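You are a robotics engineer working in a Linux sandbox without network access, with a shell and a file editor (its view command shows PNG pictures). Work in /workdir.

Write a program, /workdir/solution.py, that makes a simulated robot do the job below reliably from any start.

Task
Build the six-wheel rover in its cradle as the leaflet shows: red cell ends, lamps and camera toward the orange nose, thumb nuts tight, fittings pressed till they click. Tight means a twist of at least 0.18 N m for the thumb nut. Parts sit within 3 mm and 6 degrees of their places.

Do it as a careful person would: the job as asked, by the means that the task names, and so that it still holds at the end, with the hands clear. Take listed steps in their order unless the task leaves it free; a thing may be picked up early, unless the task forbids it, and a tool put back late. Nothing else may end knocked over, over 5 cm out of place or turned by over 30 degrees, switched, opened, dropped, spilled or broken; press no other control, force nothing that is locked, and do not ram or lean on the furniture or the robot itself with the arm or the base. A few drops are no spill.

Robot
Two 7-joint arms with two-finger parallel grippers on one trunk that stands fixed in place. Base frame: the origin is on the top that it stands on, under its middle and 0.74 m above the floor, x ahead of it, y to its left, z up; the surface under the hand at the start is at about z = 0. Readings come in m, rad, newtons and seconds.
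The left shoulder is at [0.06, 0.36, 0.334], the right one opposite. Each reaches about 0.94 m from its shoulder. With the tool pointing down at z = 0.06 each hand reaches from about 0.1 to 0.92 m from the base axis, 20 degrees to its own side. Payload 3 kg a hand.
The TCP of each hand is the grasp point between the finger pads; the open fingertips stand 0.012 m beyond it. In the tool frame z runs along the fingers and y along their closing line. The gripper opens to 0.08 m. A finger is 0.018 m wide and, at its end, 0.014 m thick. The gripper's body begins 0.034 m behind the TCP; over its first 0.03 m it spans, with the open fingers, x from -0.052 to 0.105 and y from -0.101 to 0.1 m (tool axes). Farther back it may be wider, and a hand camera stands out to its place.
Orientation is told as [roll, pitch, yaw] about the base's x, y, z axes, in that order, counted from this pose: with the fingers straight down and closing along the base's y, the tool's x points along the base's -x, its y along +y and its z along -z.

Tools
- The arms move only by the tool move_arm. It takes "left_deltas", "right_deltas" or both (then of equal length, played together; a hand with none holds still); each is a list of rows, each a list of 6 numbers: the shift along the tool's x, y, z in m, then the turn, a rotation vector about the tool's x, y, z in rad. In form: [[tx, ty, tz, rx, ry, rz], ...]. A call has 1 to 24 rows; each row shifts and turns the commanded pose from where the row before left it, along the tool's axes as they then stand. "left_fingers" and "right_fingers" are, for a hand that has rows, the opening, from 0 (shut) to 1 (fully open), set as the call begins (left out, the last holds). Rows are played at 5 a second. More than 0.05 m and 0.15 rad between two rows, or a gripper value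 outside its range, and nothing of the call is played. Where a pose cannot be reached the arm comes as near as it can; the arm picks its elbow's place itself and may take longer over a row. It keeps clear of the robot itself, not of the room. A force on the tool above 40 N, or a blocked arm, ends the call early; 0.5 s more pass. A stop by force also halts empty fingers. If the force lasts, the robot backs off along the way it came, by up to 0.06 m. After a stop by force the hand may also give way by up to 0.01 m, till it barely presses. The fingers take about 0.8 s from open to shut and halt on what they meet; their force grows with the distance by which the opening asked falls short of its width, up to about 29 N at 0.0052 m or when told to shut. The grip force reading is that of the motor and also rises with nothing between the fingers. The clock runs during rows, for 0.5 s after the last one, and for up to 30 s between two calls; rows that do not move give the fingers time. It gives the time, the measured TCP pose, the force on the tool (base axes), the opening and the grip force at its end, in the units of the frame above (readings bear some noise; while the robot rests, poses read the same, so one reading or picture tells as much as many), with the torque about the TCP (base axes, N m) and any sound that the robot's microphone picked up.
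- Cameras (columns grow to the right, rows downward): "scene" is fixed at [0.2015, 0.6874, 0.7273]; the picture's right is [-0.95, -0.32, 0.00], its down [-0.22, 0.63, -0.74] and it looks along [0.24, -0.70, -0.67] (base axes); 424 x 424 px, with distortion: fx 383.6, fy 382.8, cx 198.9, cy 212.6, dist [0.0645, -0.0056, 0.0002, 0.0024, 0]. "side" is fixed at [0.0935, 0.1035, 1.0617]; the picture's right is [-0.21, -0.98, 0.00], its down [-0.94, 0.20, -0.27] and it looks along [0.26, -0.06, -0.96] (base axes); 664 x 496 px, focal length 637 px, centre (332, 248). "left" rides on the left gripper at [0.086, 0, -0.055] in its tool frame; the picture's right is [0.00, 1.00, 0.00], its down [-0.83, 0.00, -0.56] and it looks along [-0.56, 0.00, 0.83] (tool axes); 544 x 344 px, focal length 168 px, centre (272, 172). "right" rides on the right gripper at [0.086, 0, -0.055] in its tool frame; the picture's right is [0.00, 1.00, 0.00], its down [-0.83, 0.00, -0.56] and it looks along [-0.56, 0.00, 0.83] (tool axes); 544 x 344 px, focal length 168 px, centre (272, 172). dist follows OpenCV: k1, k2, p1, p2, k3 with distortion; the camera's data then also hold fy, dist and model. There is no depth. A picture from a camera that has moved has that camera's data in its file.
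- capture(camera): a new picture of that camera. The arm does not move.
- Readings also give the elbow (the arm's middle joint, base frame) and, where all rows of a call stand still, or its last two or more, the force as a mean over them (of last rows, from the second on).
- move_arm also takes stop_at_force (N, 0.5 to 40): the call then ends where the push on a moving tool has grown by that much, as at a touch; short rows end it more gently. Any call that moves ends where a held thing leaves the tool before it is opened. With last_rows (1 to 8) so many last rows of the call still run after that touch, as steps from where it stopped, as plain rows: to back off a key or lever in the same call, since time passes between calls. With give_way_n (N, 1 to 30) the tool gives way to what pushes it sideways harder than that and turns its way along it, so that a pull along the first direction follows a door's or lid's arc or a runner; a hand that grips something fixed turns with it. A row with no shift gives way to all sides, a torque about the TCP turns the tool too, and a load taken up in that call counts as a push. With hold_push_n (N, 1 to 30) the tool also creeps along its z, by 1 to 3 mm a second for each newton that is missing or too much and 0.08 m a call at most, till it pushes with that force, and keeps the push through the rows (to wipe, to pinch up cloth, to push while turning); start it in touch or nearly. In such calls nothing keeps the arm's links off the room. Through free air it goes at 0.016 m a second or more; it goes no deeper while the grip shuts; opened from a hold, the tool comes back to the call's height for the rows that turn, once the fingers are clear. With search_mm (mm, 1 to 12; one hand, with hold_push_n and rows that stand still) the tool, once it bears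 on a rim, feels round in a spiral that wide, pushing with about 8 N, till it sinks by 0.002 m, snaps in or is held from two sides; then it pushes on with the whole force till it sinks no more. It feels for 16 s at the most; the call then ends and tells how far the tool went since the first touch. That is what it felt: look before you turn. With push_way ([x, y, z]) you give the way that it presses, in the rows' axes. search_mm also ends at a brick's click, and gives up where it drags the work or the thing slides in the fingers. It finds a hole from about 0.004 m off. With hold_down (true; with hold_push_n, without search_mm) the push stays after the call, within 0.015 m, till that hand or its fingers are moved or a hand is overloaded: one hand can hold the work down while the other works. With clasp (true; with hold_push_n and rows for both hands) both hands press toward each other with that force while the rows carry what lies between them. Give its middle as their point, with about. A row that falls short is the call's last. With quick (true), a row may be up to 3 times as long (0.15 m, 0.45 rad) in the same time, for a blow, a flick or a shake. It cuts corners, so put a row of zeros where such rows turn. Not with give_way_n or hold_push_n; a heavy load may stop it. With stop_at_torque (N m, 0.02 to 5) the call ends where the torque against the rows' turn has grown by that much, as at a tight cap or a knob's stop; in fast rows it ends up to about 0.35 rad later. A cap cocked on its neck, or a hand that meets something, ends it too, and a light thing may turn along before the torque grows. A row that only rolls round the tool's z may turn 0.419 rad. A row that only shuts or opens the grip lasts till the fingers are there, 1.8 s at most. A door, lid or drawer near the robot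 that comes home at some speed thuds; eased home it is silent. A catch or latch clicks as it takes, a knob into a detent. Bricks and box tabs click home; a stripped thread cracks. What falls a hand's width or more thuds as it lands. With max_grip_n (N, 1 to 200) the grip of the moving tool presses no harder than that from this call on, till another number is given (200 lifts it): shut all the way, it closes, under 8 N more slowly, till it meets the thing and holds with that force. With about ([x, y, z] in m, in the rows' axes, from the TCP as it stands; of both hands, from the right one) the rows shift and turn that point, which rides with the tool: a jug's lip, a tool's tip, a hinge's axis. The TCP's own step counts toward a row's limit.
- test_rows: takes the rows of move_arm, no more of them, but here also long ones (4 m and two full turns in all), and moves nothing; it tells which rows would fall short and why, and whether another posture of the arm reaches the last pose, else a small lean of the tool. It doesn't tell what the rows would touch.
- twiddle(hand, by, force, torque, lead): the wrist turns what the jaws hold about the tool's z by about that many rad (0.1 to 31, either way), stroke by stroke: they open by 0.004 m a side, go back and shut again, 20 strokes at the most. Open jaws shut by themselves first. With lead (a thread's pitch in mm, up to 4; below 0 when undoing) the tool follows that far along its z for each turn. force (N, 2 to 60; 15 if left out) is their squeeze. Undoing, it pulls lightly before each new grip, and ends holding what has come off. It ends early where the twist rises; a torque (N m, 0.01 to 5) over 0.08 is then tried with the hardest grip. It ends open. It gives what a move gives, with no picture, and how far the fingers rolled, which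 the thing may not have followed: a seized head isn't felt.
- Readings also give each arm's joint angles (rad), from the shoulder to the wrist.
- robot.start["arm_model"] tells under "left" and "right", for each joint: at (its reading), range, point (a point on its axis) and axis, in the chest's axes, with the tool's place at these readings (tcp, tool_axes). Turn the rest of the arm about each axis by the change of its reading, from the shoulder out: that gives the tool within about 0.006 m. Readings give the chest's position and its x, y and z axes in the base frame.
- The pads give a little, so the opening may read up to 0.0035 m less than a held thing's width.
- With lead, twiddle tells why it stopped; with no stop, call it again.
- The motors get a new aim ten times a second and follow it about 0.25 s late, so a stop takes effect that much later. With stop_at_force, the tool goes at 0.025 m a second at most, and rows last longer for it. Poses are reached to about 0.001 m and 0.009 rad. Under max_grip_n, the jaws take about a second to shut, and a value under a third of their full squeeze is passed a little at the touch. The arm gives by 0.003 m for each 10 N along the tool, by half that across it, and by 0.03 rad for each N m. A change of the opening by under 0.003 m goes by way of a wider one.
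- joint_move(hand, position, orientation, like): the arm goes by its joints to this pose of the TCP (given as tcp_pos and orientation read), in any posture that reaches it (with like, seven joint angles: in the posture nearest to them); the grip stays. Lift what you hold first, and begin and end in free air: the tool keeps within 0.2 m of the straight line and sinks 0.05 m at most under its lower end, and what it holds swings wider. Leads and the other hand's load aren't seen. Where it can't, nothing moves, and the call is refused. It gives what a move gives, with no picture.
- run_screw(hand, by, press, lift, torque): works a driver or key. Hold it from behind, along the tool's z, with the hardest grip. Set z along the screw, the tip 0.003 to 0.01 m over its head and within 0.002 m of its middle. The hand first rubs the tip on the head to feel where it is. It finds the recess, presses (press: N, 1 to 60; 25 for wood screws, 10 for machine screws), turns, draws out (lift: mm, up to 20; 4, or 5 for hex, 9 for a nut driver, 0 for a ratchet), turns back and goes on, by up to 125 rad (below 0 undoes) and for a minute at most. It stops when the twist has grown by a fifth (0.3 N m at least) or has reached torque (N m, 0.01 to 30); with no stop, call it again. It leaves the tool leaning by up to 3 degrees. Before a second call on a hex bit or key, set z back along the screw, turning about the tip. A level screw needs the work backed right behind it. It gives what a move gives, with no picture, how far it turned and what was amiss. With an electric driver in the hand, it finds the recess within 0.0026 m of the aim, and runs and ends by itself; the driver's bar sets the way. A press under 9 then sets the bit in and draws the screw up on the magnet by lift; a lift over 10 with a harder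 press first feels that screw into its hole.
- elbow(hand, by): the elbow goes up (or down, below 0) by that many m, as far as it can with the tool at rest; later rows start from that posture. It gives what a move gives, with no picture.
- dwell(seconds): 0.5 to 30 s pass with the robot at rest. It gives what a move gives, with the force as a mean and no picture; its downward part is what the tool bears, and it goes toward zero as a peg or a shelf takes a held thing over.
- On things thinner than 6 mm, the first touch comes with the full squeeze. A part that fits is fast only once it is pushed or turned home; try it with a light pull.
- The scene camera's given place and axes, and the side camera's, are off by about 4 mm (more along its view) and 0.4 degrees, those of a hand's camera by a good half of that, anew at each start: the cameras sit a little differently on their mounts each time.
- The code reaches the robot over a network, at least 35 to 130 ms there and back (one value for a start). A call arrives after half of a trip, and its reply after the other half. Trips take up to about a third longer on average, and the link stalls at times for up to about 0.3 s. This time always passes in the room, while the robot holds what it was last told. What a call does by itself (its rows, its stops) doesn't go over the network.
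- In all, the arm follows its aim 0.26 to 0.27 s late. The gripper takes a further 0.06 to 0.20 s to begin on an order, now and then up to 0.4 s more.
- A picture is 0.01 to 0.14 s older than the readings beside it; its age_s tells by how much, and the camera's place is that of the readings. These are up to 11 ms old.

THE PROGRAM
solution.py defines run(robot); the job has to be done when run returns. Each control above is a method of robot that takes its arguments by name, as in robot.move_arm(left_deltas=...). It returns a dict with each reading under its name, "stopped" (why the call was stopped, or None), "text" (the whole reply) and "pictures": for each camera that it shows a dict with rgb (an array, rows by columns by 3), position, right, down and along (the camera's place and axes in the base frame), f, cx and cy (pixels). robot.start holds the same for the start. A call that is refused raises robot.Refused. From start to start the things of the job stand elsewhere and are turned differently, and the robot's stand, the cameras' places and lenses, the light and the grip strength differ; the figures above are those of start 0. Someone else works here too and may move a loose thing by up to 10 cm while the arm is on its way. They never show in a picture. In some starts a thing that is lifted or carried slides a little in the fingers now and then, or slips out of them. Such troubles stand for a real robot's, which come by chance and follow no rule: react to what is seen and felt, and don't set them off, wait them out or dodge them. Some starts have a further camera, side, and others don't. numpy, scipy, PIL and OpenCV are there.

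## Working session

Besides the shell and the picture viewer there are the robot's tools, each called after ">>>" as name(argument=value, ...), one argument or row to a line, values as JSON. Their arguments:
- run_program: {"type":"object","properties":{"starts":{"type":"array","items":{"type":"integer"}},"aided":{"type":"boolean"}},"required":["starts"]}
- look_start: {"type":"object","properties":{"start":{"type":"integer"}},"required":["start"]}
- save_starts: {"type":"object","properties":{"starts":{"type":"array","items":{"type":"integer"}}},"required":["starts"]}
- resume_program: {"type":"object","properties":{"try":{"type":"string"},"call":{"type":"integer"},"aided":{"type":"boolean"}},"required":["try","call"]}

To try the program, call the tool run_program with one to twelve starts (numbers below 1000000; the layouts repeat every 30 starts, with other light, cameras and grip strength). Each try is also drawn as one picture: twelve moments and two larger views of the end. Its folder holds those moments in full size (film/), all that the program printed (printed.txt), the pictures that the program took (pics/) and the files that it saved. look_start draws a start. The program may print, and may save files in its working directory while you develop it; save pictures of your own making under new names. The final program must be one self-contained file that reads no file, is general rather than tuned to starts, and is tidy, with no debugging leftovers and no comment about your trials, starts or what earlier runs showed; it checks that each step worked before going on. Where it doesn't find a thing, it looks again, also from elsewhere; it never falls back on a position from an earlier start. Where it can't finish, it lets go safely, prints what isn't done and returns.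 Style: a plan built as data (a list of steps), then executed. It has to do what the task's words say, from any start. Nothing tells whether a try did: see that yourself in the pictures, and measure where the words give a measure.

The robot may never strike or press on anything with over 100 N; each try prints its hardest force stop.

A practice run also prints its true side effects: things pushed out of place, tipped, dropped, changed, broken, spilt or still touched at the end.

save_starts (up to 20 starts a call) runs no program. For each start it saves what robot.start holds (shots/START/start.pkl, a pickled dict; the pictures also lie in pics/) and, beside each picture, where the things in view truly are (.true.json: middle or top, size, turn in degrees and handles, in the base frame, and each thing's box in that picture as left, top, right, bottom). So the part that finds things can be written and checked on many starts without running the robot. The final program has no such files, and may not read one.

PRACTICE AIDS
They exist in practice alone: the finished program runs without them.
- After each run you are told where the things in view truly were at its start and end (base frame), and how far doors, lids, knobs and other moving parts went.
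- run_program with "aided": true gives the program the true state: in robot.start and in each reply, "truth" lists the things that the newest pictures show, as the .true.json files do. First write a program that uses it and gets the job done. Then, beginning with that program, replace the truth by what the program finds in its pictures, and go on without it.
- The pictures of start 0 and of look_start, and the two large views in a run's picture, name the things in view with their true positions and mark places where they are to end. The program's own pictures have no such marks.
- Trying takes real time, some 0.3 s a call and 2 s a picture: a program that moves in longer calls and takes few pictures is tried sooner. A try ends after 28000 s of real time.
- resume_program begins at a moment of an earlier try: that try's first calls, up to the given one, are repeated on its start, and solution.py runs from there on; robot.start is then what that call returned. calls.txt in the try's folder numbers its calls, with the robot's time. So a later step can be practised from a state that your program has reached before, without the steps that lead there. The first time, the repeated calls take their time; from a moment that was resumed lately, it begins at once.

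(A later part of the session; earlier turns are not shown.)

```bash
cd /workdir; cat src/s11_handling.py src/s12_job.py
```

```text
from s10_planning import *  # SECTION

# ======================================================================================
# Handling the parts.
# ======================================================================================

HOVER, TOUCH, PUSH = 45.0, 5.0, 20.0    # mm before a grasp; N at a touch and to push a part home
SUNK = 2.0                              # mm over its seat, at most, for a part that is in
TIGHT, NUT_PITCH, NUT_RUN_IN = 0.25, 1.25, 8.5      # N m; mm a turn; mm over its seat once it is on the stud


class Handler:
    """Picks parts up, puts them down and builds them in."""

    def __init__(self, mover, scene):
        self.mover, self.scene = mover, scene

    def withdraw(self, hand, part):
        """Draws the open fingers off the part."""
        hand.move(self.way_off(hand, part, hand.pose), stop_at_force=GUARD)

    def lift(self, hand, by):
        if not hand.move([shifted(hand.pose, by * Z)], stop_at_force=2 * GUARD):
            raise Trouble(f'the {hand.name} hand was stopped: {hand.stopped}')

    def let_go(self, hand):
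        """Opens the fingers as far as there is room, and draws them back."""
        part, play = hand.load, self.scene.room().play(hand.pose, hand.width)
        hand.set_fingers(hand.width + 2 * play)
        part.place, hand.load = hand.pose @ hand.held, None
        self.withdraw(hand, part)

    def way_off(self, hand, part, tool):
        """Two poses: back along the fingers till they are clear of the part, and from there straight up."""
        backs, points = np.array([22, 33, 45, 60, 75, 90]), hand.points()
        poses = tool @ pose(-np.outer(backs, Z))
        free = max(1, np.cumprod(self.scene.room(part).tight.clearance(poses, points) > -0.5).sum())
        clear = Relief().with_bodies([part]).grown(2, 2).clearance(poses[:free], points) > 0
        last = clear.argmax() if clear.any() else free - 1
        return [poses[last], shifted(poses[last], max(HOVER - backs[last], 1) * Z)]

    def take(self, part, choice):
        hand = choice.hand
        hand.set_fingers(choice.width + 2 * self.scene.room(part).play(choice.tool, choice.width))
        back, hover = self.way_off(hand, part, choice.tool)
        self.mover.travel(hand, hover, choice.joints)
        view = hand.look()
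        belief = stiffness_at(inv(part.place) @ pose(part.middle), (2, 2, 0.1), (0.3, 0.3, 4))
        place, support = fit_edges(part, [view], [self.scene.cover(view, part)], belief, (5, 4, 3, 2, 1.5))
        shift, turn = part.kind.apart(part.place, place)
        if support < 0.3 or shift > 5 or turn > 0.15 or self.scene.sight(view).belies(part):
            raise Trouble(f'the {part.kind.name} is no longer where it was')
        (back, tool), part.place = place @ inv(part.place) @ [back, choice.tool], place
        opening = hand.opening
        arrived = hand.move([back, tool], stop_at_force=TOUCH) or gap(hand.pose, tool)[0] < 2
        if arrived:
            hand.set_fingers(0)
        if not arrived or not hand.grips(choice.width):
            trouble = f'shut to {hand.opening:.0f} mm on' if arrived else 'did not get down to'
            self.mover.misses.append(tool)
            hand.set_fingers(opening)
            hand.move([back, hover], stop_at_force=GUARD)
            raise Trouble(f'the fingers {trouble} the {part.kind.name}')
        along_pads = twist(untwist(inv(hand.pose) @ tool) * (1, 0, 1, 0, 1, 0))
        hand.load, hand.held, hand.width = part, along_pads @ inv(choice.tool) @ choice.place, choice.width

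    def measure_hold(self, hand, view):
        """The pose of the load in the tool's frame; if it has slid in the fingers, the hand learns of it."""
        def fitted(shift, turn, reaches):
            belief = stiffness_at(inv(hand.held), shift, turn)
            place, support = fit_edges(Body(hand.load.shape, view.tool @ hand.held), [view], [np.zeros(view.free.shape)], belief, reaches)
            return inv(view.tool) @ place, support

        if not hand.grips(hand.width):
            raise Trouble(f'the {hand.load.kind.name} is no longer held as it was')
        held, support = fitted((0.5, 0.15, 0.15), (0.4, 1, 0.4), (3, 2, 1.5, 1.5))
        slid, slid_support = fitted((4, 0.3, 4), (1, 10, 1), (10, 8, 6, 4, 3, 2, 1.5, 1.5))
        if slid_support > support + 0.12:
            hand.held = held = slid
        return held

    def put_down(self, hand, choice):
        self.mover.travel(hand, shifted(choice.tool, 20 * Z), choice.joints)
        tool = choice.place @ inv(self.measure_hold(hand, hand.look()))
        hand.move([shifted(tool, 12 * Z), shifted(tool, -5 * Z)], stop_at_force=3)
        if hand.pose[2, 3] - tool[2, 3] > 6 and not hand.slipped:
            self.mover.barred.append((hand, tool))
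            self.lift(hand, 25)
            raise Trouble(f'something is in the way where the {hand.load.kind.name} was to be put down')
        self.let_go(hand)

    def shove(self, part, choice):
        hand = choice.hand
        hand.set_fingers(0)
        self.mover.travel(hand, shifted(choice.tool, 30 * Z), choice.joints)
        if hand.move([choice.tool, shifted(choice.tool, choice.stroke)], stop_at_force=TOUCH):
            part.place = choice.place
        else:
            self.mover.barred.append((hand, choice.tool))
        hand.move([shifted(hand.pose, -2 * unit(choice.stroke))])
        self.lift(hand, 30)

    def offer(self, hand, step, choice):
        """Brings the load close over its seat, and returns the tool's pose for having it in."""
        turn, views = inv(self.scene.seat(step)) @ choice.place, []
        clear = 4 - min(self.scene.room().tight.clearance(choice.place[None], step.kind.cloud)[0], -10)
        self.mover.travel(hand, shifted(choice.tool, (clear + 25) * Z), choice.joints)
        for height in (clear, clear - 1, clear - 2):
            views.append(hand.look())
            hand_held = self.measure_hold(hand, views[-1])
            self.scene.measure_rover(step, views[-2:])
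            tool = self.scene.seat(step) @ turn @ inv(hand_held)
            if np.any(np.array(gap(tool, choice.tool)) > (14, 0.35)):
                raise Trouble(f'the {step.kind.name} has slid in the fingers')
            aside = np.linalg.norm((hand.pose @ hand_held - self.scene.seat(step))[:2, 3])
            if len(views) > 1 and aside < 1.5:
                break
            self.mover.glide(hand, [shifted(tool, height * Z)], stop_at_force=GUARD)
        return tool

    def insert(self, hand, step, tool):
        """Lowers the load, feeling for its holes if need be.  Returns whether it went in."""
        def is_in():
            limit = NUT_RUN_IN if step.kind.fastening == 'screw' else SUNK
            return hand.clicks > clicks or hand.pose[2, 3] - tool[2, 3] < limit

        clicks, height = hand.clicks, hand.pose[2, 3] - tool[2, 3]
        hand.move([shifted(tool, (height - 2) * Z), shifted(tool, -4 * Z)], stop_at_force=1.4 * TOUCH)
        if not is_in() and not hand.slipped:
            hand.push_down(PUSH if step.kind.fastening == 'click' else PUSH / 2, search_mm=4)
        if step.kind.fastening == 'click' and hand.clicks == clicks and is_in() and not hand.slipped:
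            hand.push_down(PUSH)
        if hand.slipped:
            raise Trouble(f'the {step.kind.name} left the fingers')
        return is_in()

    def tighten(self, hand, tool):
        """Runs the nut that the hand holds down its stud.  Returns whether it got tight at its seat."""
        part, tight = hand.load, False
        for _ in range(4):
            hand.twiddle(by=31, force=30, torque=TIGHT, lead=NUT_PITCH)
            tight = 'rose to the torque' in hand.text
            if tight or 'on nothing' in hand.text:
                break
        part.place, hand.load = hand.pose @ hand.held, None
        self.withdraw(hand, part)
        return tight

    def build_in(self, hand, step, planner):
        """Takes the load to its seat and makes it fast there."""
        for _ in range(3):
            choice = planner.fitting(hand)
            if choice is None:
                raise Trouble(f'the {step.kind.name} cannot be brought to its seat in this hold')
            if self.make_fast(hand, step, self.offer(hand, step, choice)):
                return
        raise Trouble(f'the {step.kind.name} does not go in')

    def make_fast(self, hand, step, tool, again=False):
        """Pushes or screws the load home and lets go of it, or else lifts it off.  Returns whether it went in.

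        What is pushed home again may have clicked the first time."""
        part, clicks = hand.load, hand.clicks
        if not self.insert(hand, step, tool):
            self.lift(hand, 20)
            return False
        if part.kind.fastening == 'screw':
            part.fast = self.tighten(hand, tool)
        else:
            self.let_go(hand)
            part.fast = part.kind.fastening == 'set' or hand.clicks > clicks or again
        if part.fast and self.scene.height_in_seat(part, step, [hand.look()]) < SUNK:
            part.place, part.step = self.scene.seat(step), step
        return True
from s11_handling import *  # SECTION

# ======================================================================================
# The job.
# ======================================================================================

ROUNDS_PER_STEP = 20
FIRST_IDEA = pose((300, 0, 0), rot(-90 * DEG * Z))  # of the cradle in the base frame: as near as it may stand


class Job:
    def __init__(self, robot):
        self.hands = [Hand(robot, name) for name in ('left', 'right')]
        for hand in self.hands:
            hand.base = inv(FIRST_IDEA)
        self.scene = Scene(self.hands)
        self.mover = Mover(robot, self.hands, self.scene)
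        self.lookout, self.handler = Lookout(self.mover, self.scene), Handler(self.mover, self.scene)

    def planner(self, kind, step=None):
        return Planner(self.mover, self.scene, kind, step)

    def not_done(self):
        return [step for step in PLAN if all(part.step is not step for part in self.scene.parts)]

    def begin(self):
        """Draws the hands back from the wall and its shelf, and looks round."""
        for hand in self.hands:
            x, _, z = hand.reported[:3, 3]
            back = shifted(hand.reported, min(450 - x, 0) * X)
            hand.move([hand.base @ back, hand.base @ shifted(back, max(340 - z, 0) * Z)], opening=FULL_OPENING)
        self.lookout.survey()

    def unload(self, away_from=()):
        """Puts down what the hands hold, and looks for what they have lost."""
        for hand in self.hands:
            if hand.load and not hand.slipped and hand.opening > 1:
                choice = self.planner(hand.load.kind).put_down(hand, away_from)
                if choice is None:
                    raise Trouble(f'there is nowhere to put the {hand.load.kind.name} down')
                self.handler.put_down(hand, choice)
            elif hand.load:
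                part, hand.load = hand.load, None
                self.scene.lose(part)
                self.handler.lift(hand, 30)
                self.lookout.search_round(hand.pose[:3, 3])

    def fetch(self, part, planner, waiting=()):
        """Picks the part up and returns the hand that has it, or else makes room for that."""
        if not self.lookout.inspect(part):
            raise Trouble('things have been moved')
        choice = planner.pick(part.place, self.scene.room(part))
        if choice:
            self.handler.take(part, choice)
            part.fast = False
            self.handler.lift(choice.hand, 25)
            return choice.hand
        blockers = [other for other in planner.blockers(part) if other not in waiting]
        if blockers and len(waiting) < 2:
            return self.move_aside(blockers[0], (*waiting, part))
        choice = planner.shove(part)
        if choice is None:
            raise Trouble(f'the {part.kind.name} cannot be got at')
        self.handler.shove(part, choice)

    def move_aside(self, part, waiting=()):
        if self.fetch(part, self.planner(part.kind), waiting):
            self.unload([other.middle for other in waiting])

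    def in_the_way(self, step):
        """A loose part of another kind that lies on the step's seat, or could not be picked up once that is taken."""
        built, on_seat = Body(step.kind.shape, self.scene.seat(step)), self.scene.on_seat(step)
        for part in self.scene.loose():
            if part.kind is not step.kind and np.linalg.norm((part.middle - built.place[:3, 3])[:2]) < 170:
                if part in on_seat or not self.planner(part.kind).pick(part.place, self.scene.room(part, added=[built])):
                    return part

    def secure(self, part, step, planner):
        """Finishes the step with a part that already stands in line with the seat.  Returns whether it does."""
        views = [self.lookout.close_look(part, [])]
        views.append(self.lookout.close_look(part, views))
        self.scene.measure_rover(step, views)
        height, seat = self.scene.height_in_seat(part, step, views, (0, 4, 8)), self.scene.seat(step)
        if height < SUNK and part.fast:
            part.place, part.step = seat, step
        elif np.isfinite(height):
            part.place = shifted(seat, height * Z)
            choice = planner.pick(part.place, self.scene.room(part))
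            if choice is None:
                raise Trouble(f'the {part.kind.name} cannot be got at in its seat')
            self.handler.take(part, choice)
            self.handler.make_fast(choice.hand, step, shifted(choice.hand.pose, -height * Z), again=True)
        return np.isfinite(height)

    def advance(self, step):
        """Does the step, or the next thing that it needs."""
        self.unload()
        if all(part.kind is not step.kind for part in self.scene.loose()):
            self.lookout.search_table()
        parts = [part for part in self.scene.loose() if part.kind is step.kind]
        if not parts:
            raise Trouble(f'no {step.kind.name} is to be seen')
        obstacle = self.in_the_way(step)
        if obstacle:
            return self.move_aside(obstacle)
        planner, on_seat = self.planner(step.kind, step), self.scene.on_seat(step)
        if on_seat and self.secure(on_seat[0], step, planner):
            return
        parts = on_seat or parts
        picks = [planner.pick(part.place, self.scene.room(part)) for part in parts]
        hand = self.fetch(parts[np.argmin([pick.cost if pick else np.inf for pick in picks])], planner)
        if hand and planner.fitting(hand):
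            self.handler.build_in(hand, step, planner)
        elif hand:
            choice = planner.put_down(hand)
            if choice:
                self.handler.put_down(hand, choice)

    def carry_out(self, step):
        for _ in range(ROUNDS_PER_STEP):
            try:
                self.advance(step)
            except Trouble as trouble:
                print(f'In {step}: {trouble}.')
            if step not in self.not_done():
                return print(f'Done: {step}.')
        raise Trouble(f'{step} does not succeed')

    def finish(self):
        with noting_trouble():
            self.unload()
        for hand in self.hands:
            with noting_trouble():
                self.mover.park(hand)
        for step in self.not_done():
            print(f'Not done: {step}.')


def run(robot):
    job = Job(robot)
    try:
        job.begin()
        for step in PLAN:
            job.carry_out(step)
    except Trouble as trouble:
        print(f'Giving up: {trouble}.')
    job.finish()
```

```bash
cd /workdir; cat src/s7_kinds.py src/s2_models.py
```

```text
from s6_motion import *  # SECTION

# ======================================================================================
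# The parts, and the leaflet's steps.
# ======================================================================================

# How each colour shows beside a mat of (120, 120, 120), and how much its brightness, strength and hue vary.
PALETTE = {
    'grey': ((120, 120, 120), 0.19, 0.028, 0.013),
    'table': ((198, 165, 121), 0.18, 0.04, 0.013),
    'wood': ((198, 160, 109), 0.25, 0.06, 0.015),
    'teal': ((62, 96, 98), 0.27, 0.11, 0.025),
    'orange': ((197, 102, 62), 0.35, 0.15, 0.035),
    'cream': ((225, 208, 178), 0.27, 0.027, 0.012),
    'white': ((198, 191, 181), 0.28, 0.035, 0.012),
    'black': ((45, 44, 43), 0.36, 0.06, 0.025),
    'blue': ((62, 96, 148), 0.28, 0.12, 0.03),
    'navy': ((68, 74, 104), 0.3, 0.12, 0.025),
    'yellow': ((179, 134, 53), 0.4, 0.18, 0.035),
    'red': ((190, 63, 57), 0.3, 0.2, 0.04),
    'green': ((95, 147, 75), 0.3, 0.1, 0.045),
    'mint': ((104, 117, 107), 0.33, 0.035, 0.04),
}
COLOURS = list(PALETTE)
DIRECTIONS = sphere_points(200)
CUBE_TURNS = Rotation.create_group('O').as_matrix()


def colour_numbers(solids):
    """Each solid's place in the palette; the one after the last stands for any colour."""
    return np.array([COLOURS.index(s.colour) if s.colour in PALETTE else len(COLOURS) for s in solids], np.uint8)


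def up_to_z(up):
    """A rotation that turns this direction of a thing straight up."""
    return frame(up, Y if abs(unit(up)[1]) < 0.9 else X).T


def turns_about(point, rotations):
    return pose(point - rotations @ point, rotations)


@dataclass
class Pinch:
    """A way to hold a part: the line along which the fingers close, through each of some points."""
    axis: np.ndarray
    points: list
    cost: float = 0.0
    fitting_cost: float = 0.0   # what comes on top if the part is to be pushed home in this hold


@dataclass(eq=False)
class Kind:
    name: str
    solids: list
    rests: list                 # what may point up when it lies on a table; the usual way first
    pinches: list
    symmetry: tuple = (Z, 1)    # it is the same after any of so many turns about this axis
    fastening: str = 'click'
    rarity: float = 0.05        # how much better the pictures have to match before it is taken to have tumbled
    axle: np.ndarray = None     # a point on the line along y about which most of it is round
    balance: tuple = None       # its centre of mass, if that is not its middle
    reversible: bool = False    # either end may be up

    def __post_init__(self):
        self.shape, self.rests = Shape(self.solids), unit(self.rests)
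        self.cloud = self.shape.cloud(4)
        self.middle = (self.cloud.min(0) + self.cloud.max(0)).round(1) / 2
        self.radius = np.linalg.norm(self.cloud - self.middle, axis=1).max()
        outermost = self.cloud[np.unique((self.cloud @ DIRECTIONS.T).argmax(0))]
        self.feet = np.r_[outermost, self.cloud[::np.clip(len(self.cloud) // 120, 1, 5)]]
        self.balance = self.middle if self.balance is None else np.array(self.balance, float)
        axis, count = self.symmetry
        self.turns = turns_about(self.middle, rot(np.arange(count)[:, None] * axis * 2 * np.pi / count))
        if self.reversible:
            self.turns = np.r_[self.turns, self.turns @ turns_about(self.middle, rot(np.pi * X))]
        self.look_alikes = turns_about(self.middle, CUBE_TURNS)
        if self.axle is not None:
            self.look_alikes = np.r_[self.look_alikes, turns_about(self.axle, rot(np.arange(1, 16)[:, None] * Y * np.pi / 8))]

    def samples(self):
        """Points on its surface, their colours, and the area that each shows in each of DIRECTIONS."""
        points, normals, areas, owners = self.shape.surface(1.5 + self.radius / 50)
        pick = np.searchsorted(np.cumsum(areas), (np.arange(260) + 0.5) / 260 * areas.sum())
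        points, normals = points[pick], normals[pick]
        shown = (DIRECTIONS @ normals.T).clip(0) * areas.sum() / 260
        for row, direction in zip(shown, DIRECTIONS):
            row *= self.shape.cast(points + 0.3 * normals, np.tile(direction, (260, 1)))[1] < 0
        return points.astype(np.float32), colour_numbers(self.solids)[owners[pick]], shown.astype(np.float32)

    def shares(self):
        """How much of it shows in each colour."""
        _, colours, shown = self.samples
        areas = np.bincount(colours, shown[DIRECTIONS @ self.rests[0] > -0.2].sum(0), len(COLOURS) + 1)[:-1]
        return areas / areas.sum()

    def marker(self):
        """The middle of what shows in a colour of its own."""
        points, colours, _ = self.samples
        return points[colours < len(COLOURS)].mean(0)

    def flips(self):
        """Turns after which it has much the same outline, though it is not the same."""
        found = [pose()]
        for turn in turns_about(self.balance, CUBE_TURNS):
            alike = np.mean(self.shape.depth_inside(apply(turn, self.samples[0])) > -2) > 0.87
            if alike and all(self.apart(other, turn)[1] > 0.5 for other in found):
                found.append(turn)
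        return found[1:]

    def oddness(self, poses):
        return self.rarity * (poses[..., 2, :3] @ self.rests[0] < 0.75)

    def apart(self, a, b):
        """Distance of the middles, and the least angle, between two poses of it."""
        axis, count = self.symmetry
        shift = np.linalg.norm(a[:3, :3] @ self.middle + a[:3, 3] - b[:3, :3] @ self.middle - b[:3, 3])
        if count > 2:
            cos = (a[:3, :3] @ axis) @ (b[:3, :3] @ axis)
            return shift, np.arccos(np.clip(abs(cos) if self.reversible else cos, -1, 1))
        return shift, gap(a @ self.turns, b)[1].min()


@dataclass(eq=False)
class Part(Body):
    kind: Kind = None
    fast: bool = False      # it has clicked, been tightened or been set down in its seat
    step: 'Step' = None     # by which it has been built in

    @property
    def middle(self):
        return apply(self.place, self.kind.middle)


def wheel_kind(colour):
    rolls = np.arange(8) * np.pi / 4
    upright = np.c_[np.sin(rolls), np.zeros(8), np.cos(rolls)]
    leaning = [(0, 0.497, 0.868), (0, 0.47, -0.883), (0.932, 0.363, 0), (-0.932, 0.363, 0)]
    tread = [(28 * x, 26, 11.3 + 28 * z) for x, _, z in upright]
    pinches = [Pinch(X, [(0, 0, 14), (0, -6, 14), (0, -11, 14), (0, 4, 14)]), Pinch(Y, tread, 0.1, 0.3), Pinch(Z, [(0, -2, 12), (10, -2, 12), (-10, -2, 12)], 0.1, np.inf)]
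    pinches += [Pinch(axis, [(0, 26, 11.3)], 0.25, 0.4) for axis in upright[:4]]
    return Kind(f'{colour} wheel', wheel_solids(colour), [*upright, *leaning, -Y, Y], pinches, rarity=0, axle=11.3 * Z, balance=(0, 24, 11.3))


SIDES = [Z, X, -X, -Z, Y, -Y]
CELL = Kind('cell', cell_solids(), [Z], [Pinch(Y, [(0, 0, 9), (6, 0, 9), (-6, 0, 9)]), Pinch(Y, [(20, 0, 9), (-20, 0, 9)], 0.3, np.inf),
                                         Pinch(X, [(0, 0, 9), (0, 0, 13)], 0.4, np.inf)], (X, 24), rarity=0)
BLUE_WHEEL, YELLOW_WHEEL = wheel_kind('blue'), wheel_kind('yellow')
BUMPER = Kind('bumper', bumper_solids(), SIDES[:4], [Pinch(X, [(0, 0, 9), (0, 0, 13)]), Pinch(Y, [(0, 0, 9), (0, 0, 13)], 0.05),
                                                     Pinch(X, [(0, 17, 9), (0, -17, 9), (0, 17, 13), (0, -17, 13)], 0.2, np.inf),
                                                     Pinch(Y, [(4, 0, 12), (-4, 0, 12)], 0.3, np.inf), Pinch(Z, [(0, 0, 8)], 0.2, np.inf)], (Z, 2))
LAMP_BAR = Kind('lamp bar', lamp_solids(), SIDES[:4], [Pinch(Y, [(0, 0, 10), (0, 0, 14)]), Pinch(X, [(0, 0, 10), (0, 8.5, 10), (0, -8.5, 10)], 0.3),
                                                       Pinch(Y, [(4, 0, 13), (-4, 0, 13)], 0.3, np.inf), Pinch(Z, [(0, 0, 9)], 0.2, np.inf)], balance=(0, 0, 8.85))
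DECK = Kind('deck', deck_solids(), [Z], [Pinch(Y, [(0, 0, 18)]), Pinch(X, [(0, 0, 18)], 0.1)], fastening='set', balance=(0, 0, 6))
NUT = Kind('thumb nut', nut_solids(), [Z, X], [Pinch(Y, [(0, 0, 7), (0, 0, 11.3)])], (Z, 24), fastening='screw', reversible=True)
CANISTER = Kind('canister', canister_solids(), [Z, X, -Z], [Pinch(Y, [(0, 0, 25), (0, 0, 17)])], (Z, 24), fastening='set')
PANEL = Kind('solar panel', panel_solids(), [Z, -Z], [Pinch(Y, [(0, 0, 14)]), Pinch(Y, [(22, 0, 14), (-22, 0, 14)], 0.3, np.inf),
                                                      Pinch(X, [(0, 0, 14)], 0.6)], (Z, 2))
MAST = Kind('mast', mast_solids(), [Z, X, -X, Y, -Y], [Pinch(axis, [(0, 0, 68), (0, 0, 55), (0, 0, 35)]) for axis in (X, Y)], (Z, 2))
WHIP = Kind('whip', whip_solids(), [Z, X], [Pinch(Y, [(0, 0, 11)]), Pinch(Y, [(0, 0, 60)], 0.3, 0.3)], (Z, 24), balance=(0, 0, 15))
DISH = Kind('dish', dish_solids(), [Z, (0.946, 0, 0.326), (0.42, 0, -0.91)], [Pinch(Y, [(0, 0, 33)]), Pinch(Y, [(0, 0, 11)], 0.1)], (Z, 24))
CAMERA = Kind('camera', camera_solids(), SIDES, [Pinch(Y, [(0, 0, 12)]), Pinch(X, [(0, 0, 12)], 0.3),
                                                 Pinch(Z, [(0, 0, 11)], 0.2, np.inf)], balance=(0, 0, 10.8))

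# The box's contents, in the order in which they are looked for: large and plain things first.
CONTENTS = ([DECK] + [BLUE_WHEEL] * 3 + [YELLOW_WHEEL] * 3 + [CELL] * 2
            + [PANEL, CAMERA, NUT, NUT, DISH, LAMP_BAR, MAST, BUMPER, CANISTER, WHIP])


@dataclass(eq=False)
class Step:
    """A part of this kind goes to its seat on the chassis, or on a part that is built in before it."""
    leaflet: int
    kind: Kind
    at: tuple
    on: Kind = None
    turn: float = 0.0

    @property
    def seat(self):
        return pose(self.at, rot(Z * self.turn * DEG))

    def __str__(self):
        return f'step {self.leaflet}, {self.kind.name} at x = {self.at[0]:.0f} mm'


PLAN = [
    Step(2, CELL, (40, 0, PLATE_TOP + 4)),
    Step(2, CELL, (-40, 0, PLATE_TOP + 4)),
    *(Step(3, BLUE_WHEEL, (x, 36, PLATE_TOP)) for x in (70, -70, 0)),
    *(Step(4, YELLOW_WHEEL, (x, -36, PLATE_TOP), turn=180) for x in (70, -70, 0)),
    Step(5, BUMPER, (-128, 0, BLOCK_TOP)),
    Step(5, LAMP_BAR, (128, 0, BLOCK_TOP)),
    Step(6, DECK, (0, 0, DECK_FOOT)),
    Step(7, NUT, (96, 0, 4), on=DECK),
    Step(7, NUT, (-96, 0, 4), on=DECK),
    Step(8, CANISTER, (60, -27, 4), on=DECK),
    Step(8, PANEL, (0, 0, 25.7), on=DECK),
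    Step(9, DISH, (-63.5, 27, 4), on=DECK),
    Step(9, WHIP, (-64, -30, 4), on=DECK),
    Step(9, MAST, (62, 28, 4), on=DECK),
    Step(10, CAMERA, (0, 0, 81), on=MAST),
]
from s1_geometry import *  # SECTION

# ======================================================================================
# What the things look like.  The world frame is the cradle's: origin on the table under
# the middle of the chassis, x toward the nose, z up.  A part's own frame has its origin
# in the middle of its foot and, once the part is built in, its x toward the nose.
# ======================================================================================

MAT_TOP, PLATE_TOP, BLOCK_TOP, DECK_FOOT, DECK_TOP = 10.0, 36.0, 48.0, 63.0, 67.0
WALL, SHELF_FRONT, SHELF_FOOT, SHELF_TOP = 438.0, 357.0, 360.0, 490.0
BOTH = (1, -1)


def pegs(colour, spots, z):
    return [s for at in spots for s in (rod(colour, 2.45, (z, z + 7), at), rod(colour, (2.45, 1.5), (z + 7, z + 9), at))]


def holes(spots, z=0.0, radius=3.0):
    return [rod('black', radius, (z - 0.08, z + 0.08), at) for at in spots]


def chassis_solids():
    z = PLATE_TOP
    solids = [box('teal', 104.7, 49.9, (z - 5.5, z))]
    for side, colour in ((1, 'blue'), (-1, 'yellow')):
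        solids += pegs(colour, [(x + 9 * e, 36 * side) for x in (-70, 0, 70) for e in BOTH], z)
    for e, colour in ((1, 'orange'), (-1, 'teal')):
        solids += [box(colour, (104.7 * e, 139.8 * e), 24.8, (z - 5.5, BLOCK_TOP)),
                   rod('teal', 7, (z, DECK_FOOT), (96 * e, 0)),
                   rod('steel', 3, (DECK_FOOT, z + 41), (96 * e, 0)),
                   rod('steel', (3, 2), (z + 41, z + 44), (96 * e, 0), sharp=False)]
        solids += pegs(colour, [(128 * e, 14), (128 * e, -14)], BLOCK_TOP)
        solids += [box('teal', (92.2 * e, 99.8 * e), (34.2 * f, 41.8 * f), (z, DECK_FOOT)) for f in BOTH]
        for x in (18 * e, 62 * e):
            solids += [box('black', (x - 2.5, x + 2.5), 12.2, (z, z + 4), sharp=False)]
            solids += [box('black', (x - 2.5, x + 2.5), (9.5 * f, 12.2 * f), (z, z + 8.3)) for f in BOTH]
    for x, colour in ((74.3, 'red'), (-5.6, 'red'), (5.6, 'steel'), (-74.3, 'steel')):
        solids += [box(colour, (x - 0.6, x + 0.6), 6, (z, z + 15), sharp=False)]
    return solids


def cradle_solids():
    solids = [box('wood', 139.8, 47.9, (MAT_TOP, PLATE_TOP - 5.5))]
    return solids + [box('wood', (32.1 * e, 37.9 * e), (50.6 * f, 56.4 * f), (MAT_TOP, PLATE_TOP))
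                     for e in BOTH for f in BOTH]


def ground_solids():
    return [box('table', 645, (-500, WALL), (-30, 0), sharp=False),
            box('grey', 380, (-125, 195), (0, MAT_TOP), sharp=False)]


def furniture_solids():
    """The rails, battens and pins on the mat, the leaflet on its stand behind it, the bin and the cloth at its ends."""
    solids = [box('wood', (175.2 * e, 374.8 * e), (-37.8, -12.2), (MAT_TOP, 26.5)) for e in BOTH]
    solids += [box('wood', (65 * e, 75 * e), (110, 180), (MAT_TOP, 18), sharp=False) for e in BOTH]
    solids += [box('wood', (x - 4, x + 4), (y - 2, y + 2), (MAT_TOP, 15), sharp=False)
               for x in (-337, -293, -242, -198) for y in (54.5, 74)]
    solids += moved([box('paper', 210, (0, 297), (-3, 0))], pose((0, 208.8, 7.6), rot(60 * DEG * X)))
    solids += [box('stand', 205, (215, WALL), (0, 8), sharp=False), box('bin', (-642, -402), (-115, 195), (0, 91), sharp=False),
               box('cloth', (450, 630), (-35, 210), (0, 2), sharp=False)]
    return solids


def robot_solids(shoulders):
    """The feet of the arms and the pole between them, in the robot's base frame."""
    solids = [rod('robot', 50, (0, 700), sharp=False)]
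    for x, y, z in shoulders:
        solids += [box('robot', (x - 154, x + 30), (y - 95, y + 95), (0, 60), sharp=False),
                   rod('robot', 74, (0, 140), (x, y), sharp=False), rod('robot', 62, (140, z + 60), (x, y), sharp=False)]
    return solids


def wheel_solids(colour):
    return [box(colour, 16.8, 12.8, (0, 23.8)), box('white', 9, 7.1, (23.8, 23.9)),
            rod('black', 28.4, (17, 35), (0, 11.3), 1), rod('mint', 17.8, (35, 36.3), (0, 11.3), 1),
            rod('black', 4, (12.8, 17), (0, 11.3), 1, sharp=False)] + holes([(9, 0), (-9, 0)])


def cell_solids():
    return [rod('green', 9, (-32, 20), (0, 9), 0), rod('red', 8.9, (20, 32), (0, 9), 0)]


def bumper_solids():
    return [box('black', 8.8, 27.8, (0, 15.8)), box('red', 6, 25, (15.8, 16))]


def lamp_solids():
    return ([box('cream', 8.85, 27.85, (0, 17.7))] + holes([(0, 14), (0, -14)])
            + [s for y in (-17, 0, 17) for s in (rod('steel', 3.5, (8.85, 11.2), (y, 9.7), 0, sharp=False),
                                                 rod('yellow', 4.7, (11.2, 12.9), (y, 9.7), 0))])


def deck_solids():
    return ([box('cream', 112, 47, (0, 4)), box('orange', 29.6, 11.7, (4, 25.7)),
             rod('cream', 14.4, (4, 11.2), (60, -27)), rod('cream', 12.2, (11.2, 11.25), (60, -27)),
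             box('orange', (16, 27), (-35.5, -26), (4, 4.05), sharp=False)]
            + holes([(96, 0), (-96, 0)], 4, 3.4) + pegs('orange', [(14, 0), (-14, 0)], 25.7)
            + pegs('cream', [(56, 28), (68, 28), (-63.5, 27), (-64, -30)], 4))


def nut_solids():
    return [rod('orange', 12.1, (0, 13.8))] + holes([(0, 0)], 13.8) + holes([(0, 0)])


def canister_solids():
    return [rod('steel', 11.6, (0, 26)), rod('red', 12.3, (26, 32.5))]


def panel_solids():
    return [box('black', 22.7, 11.5, (0, 10.5)), box('white', 37.6, 27.7, (10.5, 17.5)), box('navy', 35, 25.2, (17.5, 17.6))]


def mast_solids():
    return ([box('cream', 11.9, 8.9, (0, 11)), box('cream', 5.7, 5.7, (11, 78)), box('cream', 10.9, 7.9, (78, 81))]
            + pegs('cream', [(6, 0), (-6, 0)], 81) + holes([(6, 0), (-6, 0)]))


def whip_solids():
    return [rod('black', 9, (0, 17.5)), rod('black', 2, (17.5, 70)), rod('red', 3.4, (70, 77), sharp=False)]


def dish_solids():
    return [rod('white', 9.8, (0, 20)), rod('white', 4.5, (20, 25), sharp=False),
            rod('white', (9, 21), (25, 33), sharp=False), rod('white', 21.2, (33, 35.3)),
            rod('white', 1.5, (35.3, 43), sharp=False), rod('white', 3, (43, 45), sharp=False)] + holes([(0, 0)])


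def camera_solids():
    return ([box('teal', 11.9, 20.9, (0, 21.6))] + holes([(6, 0), (-6, 0)])
            + [s for f in BOTH for s in (rod('cream', 7.2, (11.9, 16), (10.5 * f, 12), 0),
                                         rod('black', 4.8, (16, 16.1), (10.5 * f, 12), 0))])


def finger_solids(opening):
    """Both fingers in the tool frame."""
    h = opening / 2
    return [box('hand', half, (h * e, (h + thick) * e), zs) for e in BOTH
            for half, thick, zs in ((9, 14.5, (-5, 12)), (9.5, 21, (-16, -5)), (10.5, 26.5, (-36, -16)))]


def palm_solids():
    """The gripper's body with the camera, in the tool frame."""
    return [box('hand', 21, 101, (-50, -34)), box('hand', 32, 103, (-110, -50)), box('hand', (-52, -30), 17, (-90, -42)),
            box('hand', (68, 105), 18, (-78, -38)), box('hand', (30, 90), 15, (-110, -58))]
```

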